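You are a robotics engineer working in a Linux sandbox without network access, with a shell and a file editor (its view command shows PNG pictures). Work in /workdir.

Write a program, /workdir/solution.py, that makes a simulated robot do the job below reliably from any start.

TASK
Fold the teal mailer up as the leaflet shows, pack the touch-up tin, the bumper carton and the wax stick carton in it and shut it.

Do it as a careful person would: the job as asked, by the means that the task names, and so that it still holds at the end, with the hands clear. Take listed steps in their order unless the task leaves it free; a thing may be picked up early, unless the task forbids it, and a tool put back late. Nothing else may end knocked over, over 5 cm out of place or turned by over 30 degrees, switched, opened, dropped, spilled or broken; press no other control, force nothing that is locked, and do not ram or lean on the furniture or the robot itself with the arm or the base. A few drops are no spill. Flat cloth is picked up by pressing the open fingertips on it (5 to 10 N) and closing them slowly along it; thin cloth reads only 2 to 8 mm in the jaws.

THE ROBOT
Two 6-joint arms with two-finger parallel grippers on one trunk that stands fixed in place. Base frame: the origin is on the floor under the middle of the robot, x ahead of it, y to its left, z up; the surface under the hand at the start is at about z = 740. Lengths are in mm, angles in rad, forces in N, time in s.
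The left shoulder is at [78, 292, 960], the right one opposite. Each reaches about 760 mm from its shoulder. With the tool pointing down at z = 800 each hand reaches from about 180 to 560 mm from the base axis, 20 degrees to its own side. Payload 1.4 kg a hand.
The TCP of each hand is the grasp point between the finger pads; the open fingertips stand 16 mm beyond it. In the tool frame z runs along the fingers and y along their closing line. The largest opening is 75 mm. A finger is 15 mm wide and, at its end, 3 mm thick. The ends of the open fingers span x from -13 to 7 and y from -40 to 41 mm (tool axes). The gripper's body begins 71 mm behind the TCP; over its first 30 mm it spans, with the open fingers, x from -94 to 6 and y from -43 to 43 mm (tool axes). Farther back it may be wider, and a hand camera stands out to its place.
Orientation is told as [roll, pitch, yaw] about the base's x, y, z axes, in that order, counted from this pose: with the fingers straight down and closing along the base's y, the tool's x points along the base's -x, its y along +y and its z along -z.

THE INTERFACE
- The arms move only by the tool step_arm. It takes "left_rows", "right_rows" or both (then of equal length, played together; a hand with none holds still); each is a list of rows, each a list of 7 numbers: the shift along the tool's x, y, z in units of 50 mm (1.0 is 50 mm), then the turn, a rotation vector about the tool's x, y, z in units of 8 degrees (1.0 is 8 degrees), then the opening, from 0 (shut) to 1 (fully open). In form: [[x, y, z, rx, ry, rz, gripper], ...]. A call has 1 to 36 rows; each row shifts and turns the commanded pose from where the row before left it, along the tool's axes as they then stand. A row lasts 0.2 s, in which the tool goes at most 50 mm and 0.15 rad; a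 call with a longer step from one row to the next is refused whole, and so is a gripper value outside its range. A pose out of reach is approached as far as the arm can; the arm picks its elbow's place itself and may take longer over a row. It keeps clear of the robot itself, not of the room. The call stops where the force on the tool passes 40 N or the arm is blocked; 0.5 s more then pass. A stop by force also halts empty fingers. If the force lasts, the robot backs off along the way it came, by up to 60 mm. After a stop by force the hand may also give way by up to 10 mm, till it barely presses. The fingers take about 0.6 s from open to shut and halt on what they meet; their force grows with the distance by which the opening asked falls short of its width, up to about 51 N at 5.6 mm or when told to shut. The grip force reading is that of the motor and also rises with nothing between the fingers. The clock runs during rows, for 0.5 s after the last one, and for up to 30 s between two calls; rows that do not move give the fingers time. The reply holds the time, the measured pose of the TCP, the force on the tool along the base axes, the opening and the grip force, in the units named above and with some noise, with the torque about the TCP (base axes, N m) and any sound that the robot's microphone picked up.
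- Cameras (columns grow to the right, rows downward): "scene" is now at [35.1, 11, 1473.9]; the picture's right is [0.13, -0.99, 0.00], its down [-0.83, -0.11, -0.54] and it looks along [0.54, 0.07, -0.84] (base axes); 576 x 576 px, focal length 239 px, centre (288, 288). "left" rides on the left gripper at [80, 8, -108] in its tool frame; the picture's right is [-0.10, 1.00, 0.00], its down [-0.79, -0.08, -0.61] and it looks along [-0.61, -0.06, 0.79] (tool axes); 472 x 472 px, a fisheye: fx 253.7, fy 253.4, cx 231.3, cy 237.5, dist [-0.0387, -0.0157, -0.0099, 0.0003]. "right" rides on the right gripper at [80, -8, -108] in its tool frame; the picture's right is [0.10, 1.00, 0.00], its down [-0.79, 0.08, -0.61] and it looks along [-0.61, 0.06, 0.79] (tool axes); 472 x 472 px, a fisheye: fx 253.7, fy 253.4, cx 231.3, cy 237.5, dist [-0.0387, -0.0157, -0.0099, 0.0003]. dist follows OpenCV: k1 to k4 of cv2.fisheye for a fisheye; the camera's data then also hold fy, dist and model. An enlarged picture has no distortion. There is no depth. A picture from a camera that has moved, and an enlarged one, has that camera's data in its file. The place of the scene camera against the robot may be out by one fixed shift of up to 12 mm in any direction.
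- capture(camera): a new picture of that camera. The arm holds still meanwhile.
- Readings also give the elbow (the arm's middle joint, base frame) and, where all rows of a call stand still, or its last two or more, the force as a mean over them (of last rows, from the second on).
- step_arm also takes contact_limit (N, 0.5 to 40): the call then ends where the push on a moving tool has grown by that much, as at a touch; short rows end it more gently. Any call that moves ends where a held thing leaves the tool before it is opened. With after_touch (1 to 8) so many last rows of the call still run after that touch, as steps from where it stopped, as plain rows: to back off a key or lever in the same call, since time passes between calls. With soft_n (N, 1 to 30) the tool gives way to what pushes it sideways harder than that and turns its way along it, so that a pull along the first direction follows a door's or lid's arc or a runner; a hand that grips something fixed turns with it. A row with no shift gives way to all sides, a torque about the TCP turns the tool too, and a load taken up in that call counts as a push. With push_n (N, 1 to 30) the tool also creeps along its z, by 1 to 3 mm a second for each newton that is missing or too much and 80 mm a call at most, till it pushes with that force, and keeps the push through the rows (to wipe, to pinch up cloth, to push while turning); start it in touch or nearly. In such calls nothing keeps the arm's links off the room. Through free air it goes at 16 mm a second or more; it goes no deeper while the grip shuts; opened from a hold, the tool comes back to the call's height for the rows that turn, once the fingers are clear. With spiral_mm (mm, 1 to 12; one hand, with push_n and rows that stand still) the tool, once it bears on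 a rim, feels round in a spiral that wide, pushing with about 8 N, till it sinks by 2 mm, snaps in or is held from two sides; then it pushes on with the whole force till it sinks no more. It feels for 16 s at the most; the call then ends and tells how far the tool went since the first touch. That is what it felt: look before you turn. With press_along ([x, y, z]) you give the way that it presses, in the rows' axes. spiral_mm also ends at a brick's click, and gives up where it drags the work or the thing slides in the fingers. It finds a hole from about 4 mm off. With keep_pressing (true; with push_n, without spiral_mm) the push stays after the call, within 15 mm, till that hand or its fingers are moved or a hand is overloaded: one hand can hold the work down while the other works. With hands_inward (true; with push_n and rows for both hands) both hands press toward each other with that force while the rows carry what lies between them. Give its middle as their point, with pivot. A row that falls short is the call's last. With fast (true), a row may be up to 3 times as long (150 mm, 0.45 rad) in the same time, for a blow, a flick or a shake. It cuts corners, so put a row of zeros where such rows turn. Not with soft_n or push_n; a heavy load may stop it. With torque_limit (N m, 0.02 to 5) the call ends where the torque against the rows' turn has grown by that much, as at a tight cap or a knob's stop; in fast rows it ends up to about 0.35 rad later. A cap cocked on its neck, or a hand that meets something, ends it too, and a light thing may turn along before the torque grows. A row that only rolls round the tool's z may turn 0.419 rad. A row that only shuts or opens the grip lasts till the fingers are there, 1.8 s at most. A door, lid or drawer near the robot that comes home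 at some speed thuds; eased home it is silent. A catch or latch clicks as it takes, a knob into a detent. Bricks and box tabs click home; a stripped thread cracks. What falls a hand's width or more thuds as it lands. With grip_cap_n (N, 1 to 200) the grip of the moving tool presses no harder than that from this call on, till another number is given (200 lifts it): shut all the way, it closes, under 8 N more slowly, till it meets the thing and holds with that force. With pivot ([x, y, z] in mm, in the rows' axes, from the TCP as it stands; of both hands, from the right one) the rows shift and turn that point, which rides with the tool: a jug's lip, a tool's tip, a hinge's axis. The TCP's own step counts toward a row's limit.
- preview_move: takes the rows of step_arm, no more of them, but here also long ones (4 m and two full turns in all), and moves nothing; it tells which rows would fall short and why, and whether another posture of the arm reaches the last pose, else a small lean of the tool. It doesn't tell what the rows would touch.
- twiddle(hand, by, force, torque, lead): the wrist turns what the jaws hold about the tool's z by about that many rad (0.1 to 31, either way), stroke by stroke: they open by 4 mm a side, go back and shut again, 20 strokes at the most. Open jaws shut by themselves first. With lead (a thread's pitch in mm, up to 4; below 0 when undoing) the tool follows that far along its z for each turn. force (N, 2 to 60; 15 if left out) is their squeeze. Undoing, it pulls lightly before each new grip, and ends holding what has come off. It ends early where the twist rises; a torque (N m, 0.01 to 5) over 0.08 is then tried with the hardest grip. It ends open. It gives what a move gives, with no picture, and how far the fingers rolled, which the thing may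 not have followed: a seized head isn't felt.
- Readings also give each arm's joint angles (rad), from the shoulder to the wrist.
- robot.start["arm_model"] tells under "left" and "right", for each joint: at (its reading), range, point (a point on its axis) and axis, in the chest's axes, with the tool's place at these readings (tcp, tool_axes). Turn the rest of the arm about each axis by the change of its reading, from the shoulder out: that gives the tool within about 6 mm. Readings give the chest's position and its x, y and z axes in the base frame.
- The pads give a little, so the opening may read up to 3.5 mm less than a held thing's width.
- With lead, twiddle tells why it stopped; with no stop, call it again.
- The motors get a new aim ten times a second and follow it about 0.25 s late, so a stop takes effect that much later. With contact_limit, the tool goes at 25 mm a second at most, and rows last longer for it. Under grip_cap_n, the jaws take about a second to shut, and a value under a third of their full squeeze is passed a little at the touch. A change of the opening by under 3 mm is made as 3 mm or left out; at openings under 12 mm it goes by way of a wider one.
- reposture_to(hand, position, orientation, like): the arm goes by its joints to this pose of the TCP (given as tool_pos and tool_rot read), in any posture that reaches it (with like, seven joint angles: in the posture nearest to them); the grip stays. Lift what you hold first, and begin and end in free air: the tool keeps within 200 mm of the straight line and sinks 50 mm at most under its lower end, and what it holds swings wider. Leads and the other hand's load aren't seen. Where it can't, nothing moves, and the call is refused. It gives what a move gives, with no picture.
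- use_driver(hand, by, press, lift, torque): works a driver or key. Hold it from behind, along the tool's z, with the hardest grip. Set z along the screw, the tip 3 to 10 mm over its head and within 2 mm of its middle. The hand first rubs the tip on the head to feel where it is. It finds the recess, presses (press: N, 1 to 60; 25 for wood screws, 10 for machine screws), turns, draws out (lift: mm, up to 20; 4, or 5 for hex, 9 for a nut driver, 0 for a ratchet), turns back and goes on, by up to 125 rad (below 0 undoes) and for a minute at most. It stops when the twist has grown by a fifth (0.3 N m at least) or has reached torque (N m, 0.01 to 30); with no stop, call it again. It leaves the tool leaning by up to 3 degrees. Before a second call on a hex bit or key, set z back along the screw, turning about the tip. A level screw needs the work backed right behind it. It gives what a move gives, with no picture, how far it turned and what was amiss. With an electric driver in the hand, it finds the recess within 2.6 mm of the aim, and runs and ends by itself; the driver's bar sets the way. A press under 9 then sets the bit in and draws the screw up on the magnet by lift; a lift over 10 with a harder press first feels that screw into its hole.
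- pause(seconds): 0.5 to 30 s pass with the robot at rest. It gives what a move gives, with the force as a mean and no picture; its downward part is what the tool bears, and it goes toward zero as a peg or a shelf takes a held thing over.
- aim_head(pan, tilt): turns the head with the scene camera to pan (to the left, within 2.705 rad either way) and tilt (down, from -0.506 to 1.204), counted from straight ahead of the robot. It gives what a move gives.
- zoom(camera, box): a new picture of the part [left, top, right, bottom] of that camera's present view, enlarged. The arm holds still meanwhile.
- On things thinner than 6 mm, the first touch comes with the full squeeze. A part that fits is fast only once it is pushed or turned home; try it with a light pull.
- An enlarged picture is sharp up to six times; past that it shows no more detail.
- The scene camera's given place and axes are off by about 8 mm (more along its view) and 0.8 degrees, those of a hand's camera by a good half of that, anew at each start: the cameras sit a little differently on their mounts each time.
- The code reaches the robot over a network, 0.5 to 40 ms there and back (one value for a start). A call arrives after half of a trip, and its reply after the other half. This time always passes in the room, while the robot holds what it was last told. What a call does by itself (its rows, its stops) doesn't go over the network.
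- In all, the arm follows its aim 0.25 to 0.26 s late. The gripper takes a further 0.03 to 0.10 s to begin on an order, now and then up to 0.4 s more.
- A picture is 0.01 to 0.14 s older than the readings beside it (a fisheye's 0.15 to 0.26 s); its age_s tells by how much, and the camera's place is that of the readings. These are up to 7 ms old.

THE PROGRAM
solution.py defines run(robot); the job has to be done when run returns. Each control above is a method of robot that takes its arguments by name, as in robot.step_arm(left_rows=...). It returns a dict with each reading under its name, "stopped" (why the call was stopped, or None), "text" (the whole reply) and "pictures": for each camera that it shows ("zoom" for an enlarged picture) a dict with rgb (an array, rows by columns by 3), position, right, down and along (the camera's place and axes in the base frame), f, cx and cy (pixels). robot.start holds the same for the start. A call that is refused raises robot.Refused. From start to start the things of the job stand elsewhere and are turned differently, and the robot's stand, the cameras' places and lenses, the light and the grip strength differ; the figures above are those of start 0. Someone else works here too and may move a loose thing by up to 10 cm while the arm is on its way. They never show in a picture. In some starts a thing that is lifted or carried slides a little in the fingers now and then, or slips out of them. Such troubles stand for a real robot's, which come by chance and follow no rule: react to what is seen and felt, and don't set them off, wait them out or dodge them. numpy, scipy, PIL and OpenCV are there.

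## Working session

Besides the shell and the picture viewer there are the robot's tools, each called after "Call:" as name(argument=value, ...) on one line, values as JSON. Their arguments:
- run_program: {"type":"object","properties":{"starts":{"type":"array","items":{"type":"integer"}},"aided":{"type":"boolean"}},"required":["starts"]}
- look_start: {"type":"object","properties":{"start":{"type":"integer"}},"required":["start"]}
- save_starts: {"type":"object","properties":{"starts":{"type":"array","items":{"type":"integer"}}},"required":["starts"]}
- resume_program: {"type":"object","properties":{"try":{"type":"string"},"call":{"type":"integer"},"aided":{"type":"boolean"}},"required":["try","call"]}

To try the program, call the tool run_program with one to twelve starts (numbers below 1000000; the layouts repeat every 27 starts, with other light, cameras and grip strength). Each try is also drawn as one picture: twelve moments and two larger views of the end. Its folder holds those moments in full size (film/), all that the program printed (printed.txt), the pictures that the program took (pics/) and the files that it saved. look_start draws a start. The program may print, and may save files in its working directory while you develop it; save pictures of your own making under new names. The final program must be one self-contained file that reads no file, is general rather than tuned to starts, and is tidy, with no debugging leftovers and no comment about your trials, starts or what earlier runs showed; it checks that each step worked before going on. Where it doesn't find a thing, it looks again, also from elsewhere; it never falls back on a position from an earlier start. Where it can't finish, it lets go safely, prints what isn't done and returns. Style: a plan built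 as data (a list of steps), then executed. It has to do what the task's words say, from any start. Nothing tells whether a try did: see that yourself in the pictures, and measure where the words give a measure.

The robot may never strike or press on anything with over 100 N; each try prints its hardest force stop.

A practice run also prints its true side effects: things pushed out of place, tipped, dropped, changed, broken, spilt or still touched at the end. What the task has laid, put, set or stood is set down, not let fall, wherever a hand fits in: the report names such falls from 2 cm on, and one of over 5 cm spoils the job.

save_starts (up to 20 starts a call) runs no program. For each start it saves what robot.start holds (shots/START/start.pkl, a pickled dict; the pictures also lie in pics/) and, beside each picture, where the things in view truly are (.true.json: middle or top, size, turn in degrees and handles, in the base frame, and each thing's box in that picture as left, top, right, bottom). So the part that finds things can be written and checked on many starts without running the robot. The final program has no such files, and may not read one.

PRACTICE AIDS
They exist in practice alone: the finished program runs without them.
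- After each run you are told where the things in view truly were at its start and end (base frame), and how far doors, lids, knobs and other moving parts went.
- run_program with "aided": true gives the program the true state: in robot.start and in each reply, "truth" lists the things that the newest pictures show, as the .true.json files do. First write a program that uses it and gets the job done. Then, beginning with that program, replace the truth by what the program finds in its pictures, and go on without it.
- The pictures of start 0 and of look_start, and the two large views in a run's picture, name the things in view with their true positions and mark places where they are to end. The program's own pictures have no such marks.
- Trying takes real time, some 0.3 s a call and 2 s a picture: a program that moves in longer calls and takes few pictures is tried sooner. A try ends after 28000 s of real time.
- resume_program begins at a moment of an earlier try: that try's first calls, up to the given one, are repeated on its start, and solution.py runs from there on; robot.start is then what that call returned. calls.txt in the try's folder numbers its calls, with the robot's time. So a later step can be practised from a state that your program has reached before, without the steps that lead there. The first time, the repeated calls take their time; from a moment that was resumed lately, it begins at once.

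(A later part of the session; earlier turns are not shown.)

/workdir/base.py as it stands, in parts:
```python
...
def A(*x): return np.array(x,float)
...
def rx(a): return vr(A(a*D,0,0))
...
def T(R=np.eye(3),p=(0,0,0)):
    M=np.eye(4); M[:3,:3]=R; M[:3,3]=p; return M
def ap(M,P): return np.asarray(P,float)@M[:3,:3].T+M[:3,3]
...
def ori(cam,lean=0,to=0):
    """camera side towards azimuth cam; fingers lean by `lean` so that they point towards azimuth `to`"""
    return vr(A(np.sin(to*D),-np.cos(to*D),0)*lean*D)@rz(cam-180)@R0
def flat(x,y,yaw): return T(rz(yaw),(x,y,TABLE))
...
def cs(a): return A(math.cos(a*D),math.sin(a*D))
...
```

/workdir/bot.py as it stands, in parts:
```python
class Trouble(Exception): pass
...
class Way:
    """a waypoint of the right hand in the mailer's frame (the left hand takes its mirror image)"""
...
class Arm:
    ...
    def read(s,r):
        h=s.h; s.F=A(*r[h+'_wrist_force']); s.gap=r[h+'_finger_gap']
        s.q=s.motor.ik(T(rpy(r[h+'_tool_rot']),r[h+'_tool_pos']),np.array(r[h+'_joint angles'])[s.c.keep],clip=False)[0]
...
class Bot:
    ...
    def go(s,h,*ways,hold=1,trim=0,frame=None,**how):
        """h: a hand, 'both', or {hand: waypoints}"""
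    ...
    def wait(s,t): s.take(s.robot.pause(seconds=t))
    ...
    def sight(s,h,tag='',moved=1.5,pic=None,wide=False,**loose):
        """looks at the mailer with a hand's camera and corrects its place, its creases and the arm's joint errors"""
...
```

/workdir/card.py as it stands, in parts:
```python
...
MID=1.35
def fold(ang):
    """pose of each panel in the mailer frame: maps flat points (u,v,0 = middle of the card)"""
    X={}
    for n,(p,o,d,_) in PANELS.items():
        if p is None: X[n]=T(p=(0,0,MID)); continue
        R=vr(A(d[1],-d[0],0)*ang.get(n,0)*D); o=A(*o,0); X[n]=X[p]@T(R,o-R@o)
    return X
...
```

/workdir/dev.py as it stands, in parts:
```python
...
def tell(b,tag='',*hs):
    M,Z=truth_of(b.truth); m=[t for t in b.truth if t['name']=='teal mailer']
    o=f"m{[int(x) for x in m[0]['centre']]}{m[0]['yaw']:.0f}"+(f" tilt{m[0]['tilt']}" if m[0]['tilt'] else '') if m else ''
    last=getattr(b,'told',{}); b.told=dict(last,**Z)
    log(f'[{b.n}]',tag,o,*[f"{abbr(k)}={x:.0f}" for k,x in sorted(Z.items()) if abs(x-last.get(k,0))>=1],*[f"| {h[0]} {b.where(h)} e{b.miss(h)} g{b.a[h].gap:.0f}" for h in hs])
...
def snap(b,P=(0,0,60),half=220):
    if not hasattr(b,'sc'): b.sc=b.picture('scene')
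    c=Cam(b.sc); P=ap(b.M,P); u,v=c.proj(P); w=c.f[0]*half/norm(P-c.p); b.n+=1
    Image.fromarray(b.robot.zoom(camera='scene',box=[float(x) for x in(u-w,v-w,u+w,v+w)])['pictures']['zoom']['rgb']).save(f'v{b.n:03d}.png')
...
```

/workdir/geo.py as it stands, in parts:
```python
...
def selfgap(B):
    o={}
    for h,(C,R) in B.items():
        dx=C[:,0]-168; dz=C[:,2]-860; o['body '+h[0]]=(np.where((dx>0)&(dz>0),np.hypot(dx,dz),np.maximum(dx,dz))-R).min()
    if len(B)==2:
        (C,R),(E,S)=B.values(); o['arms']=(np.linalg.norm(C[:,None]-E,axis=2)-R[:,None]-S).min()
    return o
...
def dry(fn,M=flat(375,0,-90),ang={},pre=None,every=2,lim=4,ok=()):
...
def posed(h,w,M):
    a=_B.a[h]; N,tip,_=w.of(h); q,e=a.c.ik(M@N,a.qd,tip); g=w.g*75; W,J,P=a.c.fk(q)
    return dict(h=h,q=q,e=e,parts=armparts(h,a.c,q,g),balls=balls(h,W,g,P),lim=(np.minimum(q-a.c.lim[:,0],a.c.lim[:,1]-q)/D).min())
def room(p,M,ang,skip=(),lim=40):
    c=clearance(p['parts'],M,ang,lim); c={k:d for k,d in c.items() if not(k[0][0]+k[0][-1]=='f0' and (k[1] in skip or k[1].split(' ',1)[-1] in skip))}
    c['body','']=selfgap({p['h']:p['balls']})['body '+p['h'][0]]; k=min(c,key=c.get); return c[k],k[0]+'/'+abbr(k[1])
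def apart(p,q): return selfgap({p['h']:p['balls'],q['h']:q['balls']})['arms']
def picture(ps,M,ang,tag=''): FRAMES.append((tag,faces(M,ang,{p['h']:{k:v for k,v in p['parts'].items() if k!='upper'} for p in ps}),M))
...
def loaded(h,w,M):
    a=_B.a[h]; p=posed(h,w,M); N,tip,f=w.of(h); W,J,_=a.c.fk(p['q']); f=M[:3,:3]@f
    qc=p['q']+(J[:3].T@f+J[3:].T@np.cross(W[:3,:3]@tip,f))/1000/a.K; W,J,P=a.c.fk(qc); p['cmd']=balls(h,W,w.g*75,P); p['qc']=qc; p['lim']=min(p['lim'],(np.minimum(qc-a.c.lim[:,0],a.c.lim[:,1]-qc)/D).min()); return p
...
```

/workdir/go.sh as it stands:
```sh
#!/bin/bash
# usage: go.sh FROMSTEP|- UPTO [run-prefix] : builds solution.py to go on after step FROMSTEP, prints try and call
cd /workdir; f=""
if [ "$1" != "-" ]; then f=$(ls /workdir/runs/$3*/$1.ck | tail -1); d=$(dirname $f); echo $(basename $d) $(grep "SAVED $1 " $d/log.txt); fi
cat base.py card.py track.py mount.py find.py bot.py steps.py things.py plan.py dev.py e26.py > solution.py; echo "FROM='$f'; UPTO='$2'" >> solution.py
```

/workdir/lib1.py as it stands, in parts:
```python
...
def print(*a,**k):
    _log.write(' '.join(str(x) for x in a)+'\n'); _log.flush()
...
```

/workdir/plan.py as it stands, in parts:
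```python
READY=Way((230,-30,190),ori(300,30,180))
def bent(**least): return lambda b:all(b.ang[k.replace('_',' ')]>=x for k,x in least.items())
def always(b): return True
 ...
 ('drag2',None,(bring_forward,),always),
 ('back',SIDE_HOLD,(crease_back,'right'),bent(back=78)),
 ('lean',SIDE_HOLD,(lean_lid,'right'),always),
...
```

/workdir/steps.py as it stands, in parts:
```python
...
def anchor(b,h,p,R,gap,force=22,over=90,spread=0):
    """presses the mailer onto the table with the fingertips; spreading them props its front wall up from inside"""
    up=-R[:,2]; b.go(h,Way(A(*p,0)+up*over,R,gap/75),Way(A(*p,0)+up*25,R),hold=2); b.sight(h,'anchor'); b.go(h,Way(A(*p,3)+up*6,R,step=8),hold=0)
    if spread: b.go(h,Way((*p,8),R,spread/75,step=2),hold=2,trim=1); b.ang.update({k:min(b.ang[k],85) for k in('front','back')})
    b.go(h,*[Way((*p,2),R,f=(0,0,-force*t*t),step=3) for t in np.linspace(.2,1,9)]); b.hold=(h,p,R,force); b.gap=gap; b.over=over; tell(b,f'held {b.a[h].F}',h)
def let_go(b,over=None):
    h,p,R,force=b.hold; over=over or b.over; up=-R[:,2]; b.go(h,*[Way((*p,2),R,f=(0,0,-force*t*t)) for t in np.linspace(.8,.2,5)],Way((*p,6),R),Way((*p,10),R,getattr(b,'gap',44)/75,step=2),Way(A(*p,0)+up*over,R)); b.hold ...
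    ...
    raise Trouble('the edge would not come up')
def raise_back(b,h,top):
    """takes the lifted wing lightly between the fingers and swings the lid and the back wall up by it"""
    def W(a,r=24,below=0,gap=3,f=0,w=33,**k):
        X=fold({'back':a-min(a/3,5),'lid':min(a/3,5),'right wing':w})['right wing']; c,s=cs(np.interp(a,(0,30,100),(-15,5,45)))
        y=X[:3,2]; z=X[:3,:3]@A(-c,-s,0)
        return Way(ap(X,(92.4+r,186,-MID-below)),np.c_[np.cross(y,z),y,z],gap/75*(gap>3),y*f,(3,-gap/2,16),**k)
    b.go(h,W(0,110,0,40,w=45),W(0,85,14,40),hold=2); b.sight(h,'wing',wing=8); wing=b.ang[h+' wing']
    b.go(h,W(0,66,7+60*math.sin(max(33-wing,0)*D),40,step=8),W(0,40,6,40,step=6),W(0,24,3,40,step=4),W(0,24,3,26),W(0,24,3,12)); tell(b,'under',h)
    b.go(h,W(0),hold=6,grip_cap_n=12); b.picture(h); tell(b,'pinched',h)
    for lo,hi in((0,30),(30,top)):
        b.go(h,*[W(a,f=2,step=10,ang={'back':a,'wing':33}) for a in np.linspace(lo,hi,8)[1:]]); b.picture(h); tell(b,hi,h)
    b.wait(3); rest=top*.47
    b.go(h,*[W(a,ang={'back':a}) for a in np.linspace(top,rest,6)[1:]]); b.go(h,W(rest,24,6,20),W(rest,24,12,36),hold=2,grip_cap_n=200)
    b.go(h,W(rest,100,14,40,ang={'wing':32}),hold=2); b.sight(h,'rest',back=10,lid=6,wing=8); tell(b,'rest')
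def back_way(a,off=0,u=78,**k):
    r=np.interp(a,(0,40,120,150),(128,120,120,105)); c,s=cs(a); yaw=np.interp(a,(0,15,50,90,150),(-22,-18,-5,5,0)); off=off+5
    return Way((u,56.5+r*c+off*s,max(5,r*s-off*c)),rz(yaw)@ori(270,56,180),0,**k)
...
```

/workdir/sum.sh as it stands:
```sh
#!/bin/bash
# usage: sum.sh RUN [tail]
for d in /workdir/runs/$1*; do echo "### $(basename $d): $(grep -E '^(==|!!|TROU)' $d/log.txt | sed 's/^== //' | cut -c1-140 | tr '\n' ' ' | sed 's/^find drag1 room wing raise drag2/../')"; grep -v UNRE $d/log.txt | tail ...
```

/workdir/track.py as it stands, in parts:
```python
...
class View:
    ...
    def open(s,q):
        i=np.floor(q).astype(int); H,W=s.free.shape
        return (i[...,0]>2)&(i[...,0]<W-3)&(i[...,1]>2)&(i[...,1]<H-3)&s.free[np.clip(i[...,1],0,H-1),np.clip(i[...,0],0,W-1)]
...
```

```bash
cd /workdir; python3 - <<'E'
s=open('steps.py').read()
a=s.index("def raise_back"); e=s.index("def back_way")
s=s[:a]+'''def wing_way(back,r=24,below=0,gap=3,f=0,base=0,w=33,**k):
    """the fingers round the raised wing of the lid; base is how far the base stands up from the front crease"""
    give=min(back/3,5); X=T(p=(0,-56.4,MID))@T(rx(base))@T(p=(0,56.4,-MID))@fold({'back':back-give,'lid':give,'right wing':w})['right wing']
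    c,s=cs(np.interp(back+base,(0,30,100),(-15,5,45))); y=X[:3,2]; z=X[:3,:3]@A(-c,-s,0)
    return Way(ap(X,(92.4+r,186,-MID-below)),np.c_[np.cross(y,z),y,z],gap/75*(gap>3),y*f,(3,-gap/2,16),**k)
def take_wing(b,h):
    """slips a finger under the raised wing and pinches it lightly"""
    a=b.ang['back']; b.go(h,wing_way(a,110,0,40,w=45),wing_way(a,85,14,40),hold=2); b.sight(h,'wing',wing=8,**({'back':6} if a>5 else {})); a=b.ang['back']+b.ang['lid']; room=min(a/3,10)
    b.go(h,wing_way(a,66,7+room+60*math.sin(max(33-b.ang[h+' wing'],0)*D),40,step=8),wing_way(a,40,6+room,40,step=6),*[wing_way(a,24,3+room*t,g,step=4) for t,g in((1,40),(.6,26),(.1,12))]); tell(b,'under',h)
    b.go(h,wing_way(a),hold=6,grip_cap_n=12); b.picture(h); tell(b,'pinched',h)
    if b.a[h].gap<1: raise Trouble('the wing is not between the fingers')
def leave_wing(b,h,a,**loose):
    b.go(h,wing_way(a,24,6,20),wing_way(a,24,12,36),hold=2,grip_cap_n=200); b.go(h,wing_way(a,100,14,40,ang={'wing':32}),hold=2); b.sight(h,'rest',back=10,lid=6,wing=8,**loose); tell(b,'rest')
def raise_back(b,h,top):
    """swings the lid and the back wall up by a wing of the lid"""
    take_wing(b,h); now=b.ang['back']; rest=top*.47
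    b.go(h,*[wing_way(a,f=2,step=10,ang={'back':a,'wing':33}) for a in np.linspace(now,top,16)[1:]]); b.picture(h); tell(b,top,h)
    b.wait(3); b.go(h,*[wing_way(a,ang={'back':a}) for a in np.linspace(top,rest,6)[1:]]); leave_wing(b,h,rest)
def raise_front(b,h,top):
    """the front wall is held flat while the rest of the blank swings up round its crease; laid down again, it stands up"""
    take_wing(b,h); back=b.ang['back']; rest=top*.5
    for lo,hi in((0,25),(25,top)): b.go(h,*[wing_way(back-min(a/3,6),f=1.5,base=a,step=10) for a in np.linspace(lo,hi,7)[1:]]); b.picture(h); tell(b,hi,h)
    snap(b); b.wait(4); b.go(h,*[wing_way(back,base=a) for a in np.linspace(top,rest+4,4)[1:]]); let_go(b); b.held=None; b.go(OTHER[h],READY)
    b.go(h,*[wing_way(back,base=a,step=10) for a in np.linspace(rest+4,0,6)[1:]]); b.ang['front']=rest; leave_wing(b,h,back,moved=6,front=10)
'''+s[e:]
s+="READY=Way((230,-30,190),ori(300,30,180))\n"
open('steps.py','w').write(s)
s=open('plan.py').read()
s=s.replace("READY=Way((230,-30,190),ori(300,30,180))\n","")
import re
s=re.sub(r" \('frontlift'.*\n","",s)
s=s.replace(" ('back',SIDE"," ('frontup',(anchor,'left',(25,-72),ori(0,30,178),0,20,110),(raise_front,'right',60),bent(front=20)),\n ('back',SIDE")
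open('plan.py','w').write(s)
E
cat > d20.py <<'E'
import geo; from geo import *
fold0=geo.fold; cl=geo.clearance; TILT=[0]
ww=geo.wing_way
for x in(392,408):
    def fn(b):
        b.go('both',READY); anchor(b,'left',(25,-72),ori(0,30,178),0,20,110); b.a['right'].gap=2
        for base in(0,30,60):
            M=b.M@T(p=(0,-56.4,MID))@T(rx(base))@T(p=(0,56.4,-MID)); an=dict(b.ang,front=base,back=40); 
            ps=[posed('right',wing_way(40,base=base),b.M),loaded('left',Way((25,-72,2),ori(0,30,178),0,(0,0,-20)),b.M),posed('right',wing_way(45,85,14,40),b.M)]
            print(x,base,[(round(p['e']),round(p['lim']),room(p,M,an,('wing','front'))) for p in ps[:2+(base==0)]],round(apart(*ps[:2])),selfgap({'left':ps[1]['cmd']}))
    dry(fn,flat(x,0,-90),{'right wing':30,'back':45},pre=park,ok=('wing','base','front'))
E
python3 d20.py; ./go.sh drag2 end 086
```

```text
392 0 [(0, 35, (-0.0038531593090511684, 'f+1/rw')), (0, 48, (10.119635691612382, 'f+0/base')), (0, 33, (242.56597083298274, 'body/'))] 196 {'body l': 51.90514356517304}
392 30 [(0, 45, (-2.2584715428784876, 'f+1/rw')), (0, 48, (10.119635984692048, 'f+0/base'))] 140 {'body l': 51.90514356517304}
392 60 [(0, 44, (2.6419482477225755, 'f+1/rw')), (0, 48, (4.65242656622693, 'wrist2/lid'))] 104 {'body l': 51.90514356517304}
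408 0 [(0, 35, (-0.0038518974026602315, 'f+1/rw')), (0, 51, (10.119635691871531, 'f+0/base')), (0, 33, (258.53328768881374, 'body/'))] 196 {'body l': 66.68713291909603}
408 30 [(0, 45, (-2.2584715462274745, 'f+1/rw')), (0, 51, (10.119635984951197, 'f+0/base'))] 140 {'body l': 66.68713291909603}
408 60 [(0, 46, (2.641955245228155, 'f+1/rw')), (0, 51, (4.80369357603845, 'wrist2/lid'))] 105 {'body l': 66.68713291909603}
086_start11 SAVED drag2 159
```

```bash
cd /workdir && ls && cat go.sh sum.sh last.sh mk.sh
```

```text
an1.py
an10.py
an11.py
an12.py
an13.py
an14.py
an15.py
an16.py
an17.py
an18.py
an19.py
an2.py
an20.py
an3.py
an4.py
an5.py
an6.py
an7.py
an8.py
an9.py
balls.npy
base.py
bot.py
card.py
coll.pkl
d1.py
d10.py
d11.py
d12.py
d13.py
d14.py
d15.py
d16.py
d17.py
d18.py
d19.py
d2.py
d20.py
d3.py
d4.py
d5.py
d6.py
d7.py
d8.py
d9.py
dev.py
e1.py
e10.py
e11.py
e12.py
e13.py
e14.py
e15.py
e16.py
e17.py
e18.py
e19.py
e2.py
e20.py
e21.py
e22.py
e23.py
e24.py
e25.py
e26.py
e27.py
e28.py
e28_close.py
e29.py
e3.py
e4.py
e5.py
e6.py
e7.py
e8.py
e9.py
find.py
geo.py
geo1.py
go.sh
kin.py
last.sh
lib0.py
lib1.py
mk.sh
mont.py
mount.py
pics
plan.py
rect.py
runs
shots
solution.py
start0
steps.py
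sum.sh
things.py
tr.py
track.py
vis0.py
#!/bin/bash
# usage: go.sh FROMSTEP|- UPTO [run-prefix] : builds solution.py to go on after step FROMSTEP, prints try and call
cd /workdir; f=""
if [ "$1" != "-" ]; then f=$(ls /workdir/runs/$3*/$1.ck | tail -1); d=$(dirname $f); echo $(basename $d) $(grep "SAVED $1 " $d/log.txt); fi
cat base.py card.py track.py mount.py find.py bot.py steps.py things.py plan.py dev.py e26.py > solution.py; echo "FROM='$f'; UPTO='$2'" >> solution.py
#!/bin/bash
# usage: sum.sh RUN [tail]
for d in /workdir/runs/$1*; do echo "### $(basename $d): $(grep -E '^(==|!!|TROU)' $d/log.txt | sed 's/^== //' | cut -c1-140 | tr '\n' ' ' | sed 's/^find drag1 room wing raise drag2/../')"; grep -v UNRE $d/log.txt | tail -${2:-4} | cut -c1-200; done
#!/bin/bash
# usage: last.sh [cols size glob]
d=$(ls -d /workdir/runs/* | tail -1); cd $d; echo $d
[ -z "$NOP" ] && cat log.txt
f=$(ls ${3:-v*.png} 2>/dev/null); [ -n "$f" ] && python3 /workdir/mont.py /tmp/a.png ${1:-4} ${2:-400} $f
#!/bin/bash
cd /workdir; cat base.py card.py track.py mount.py find.py bot.py steps.py things.py plan.py dev.py "$@" > solution.py
```

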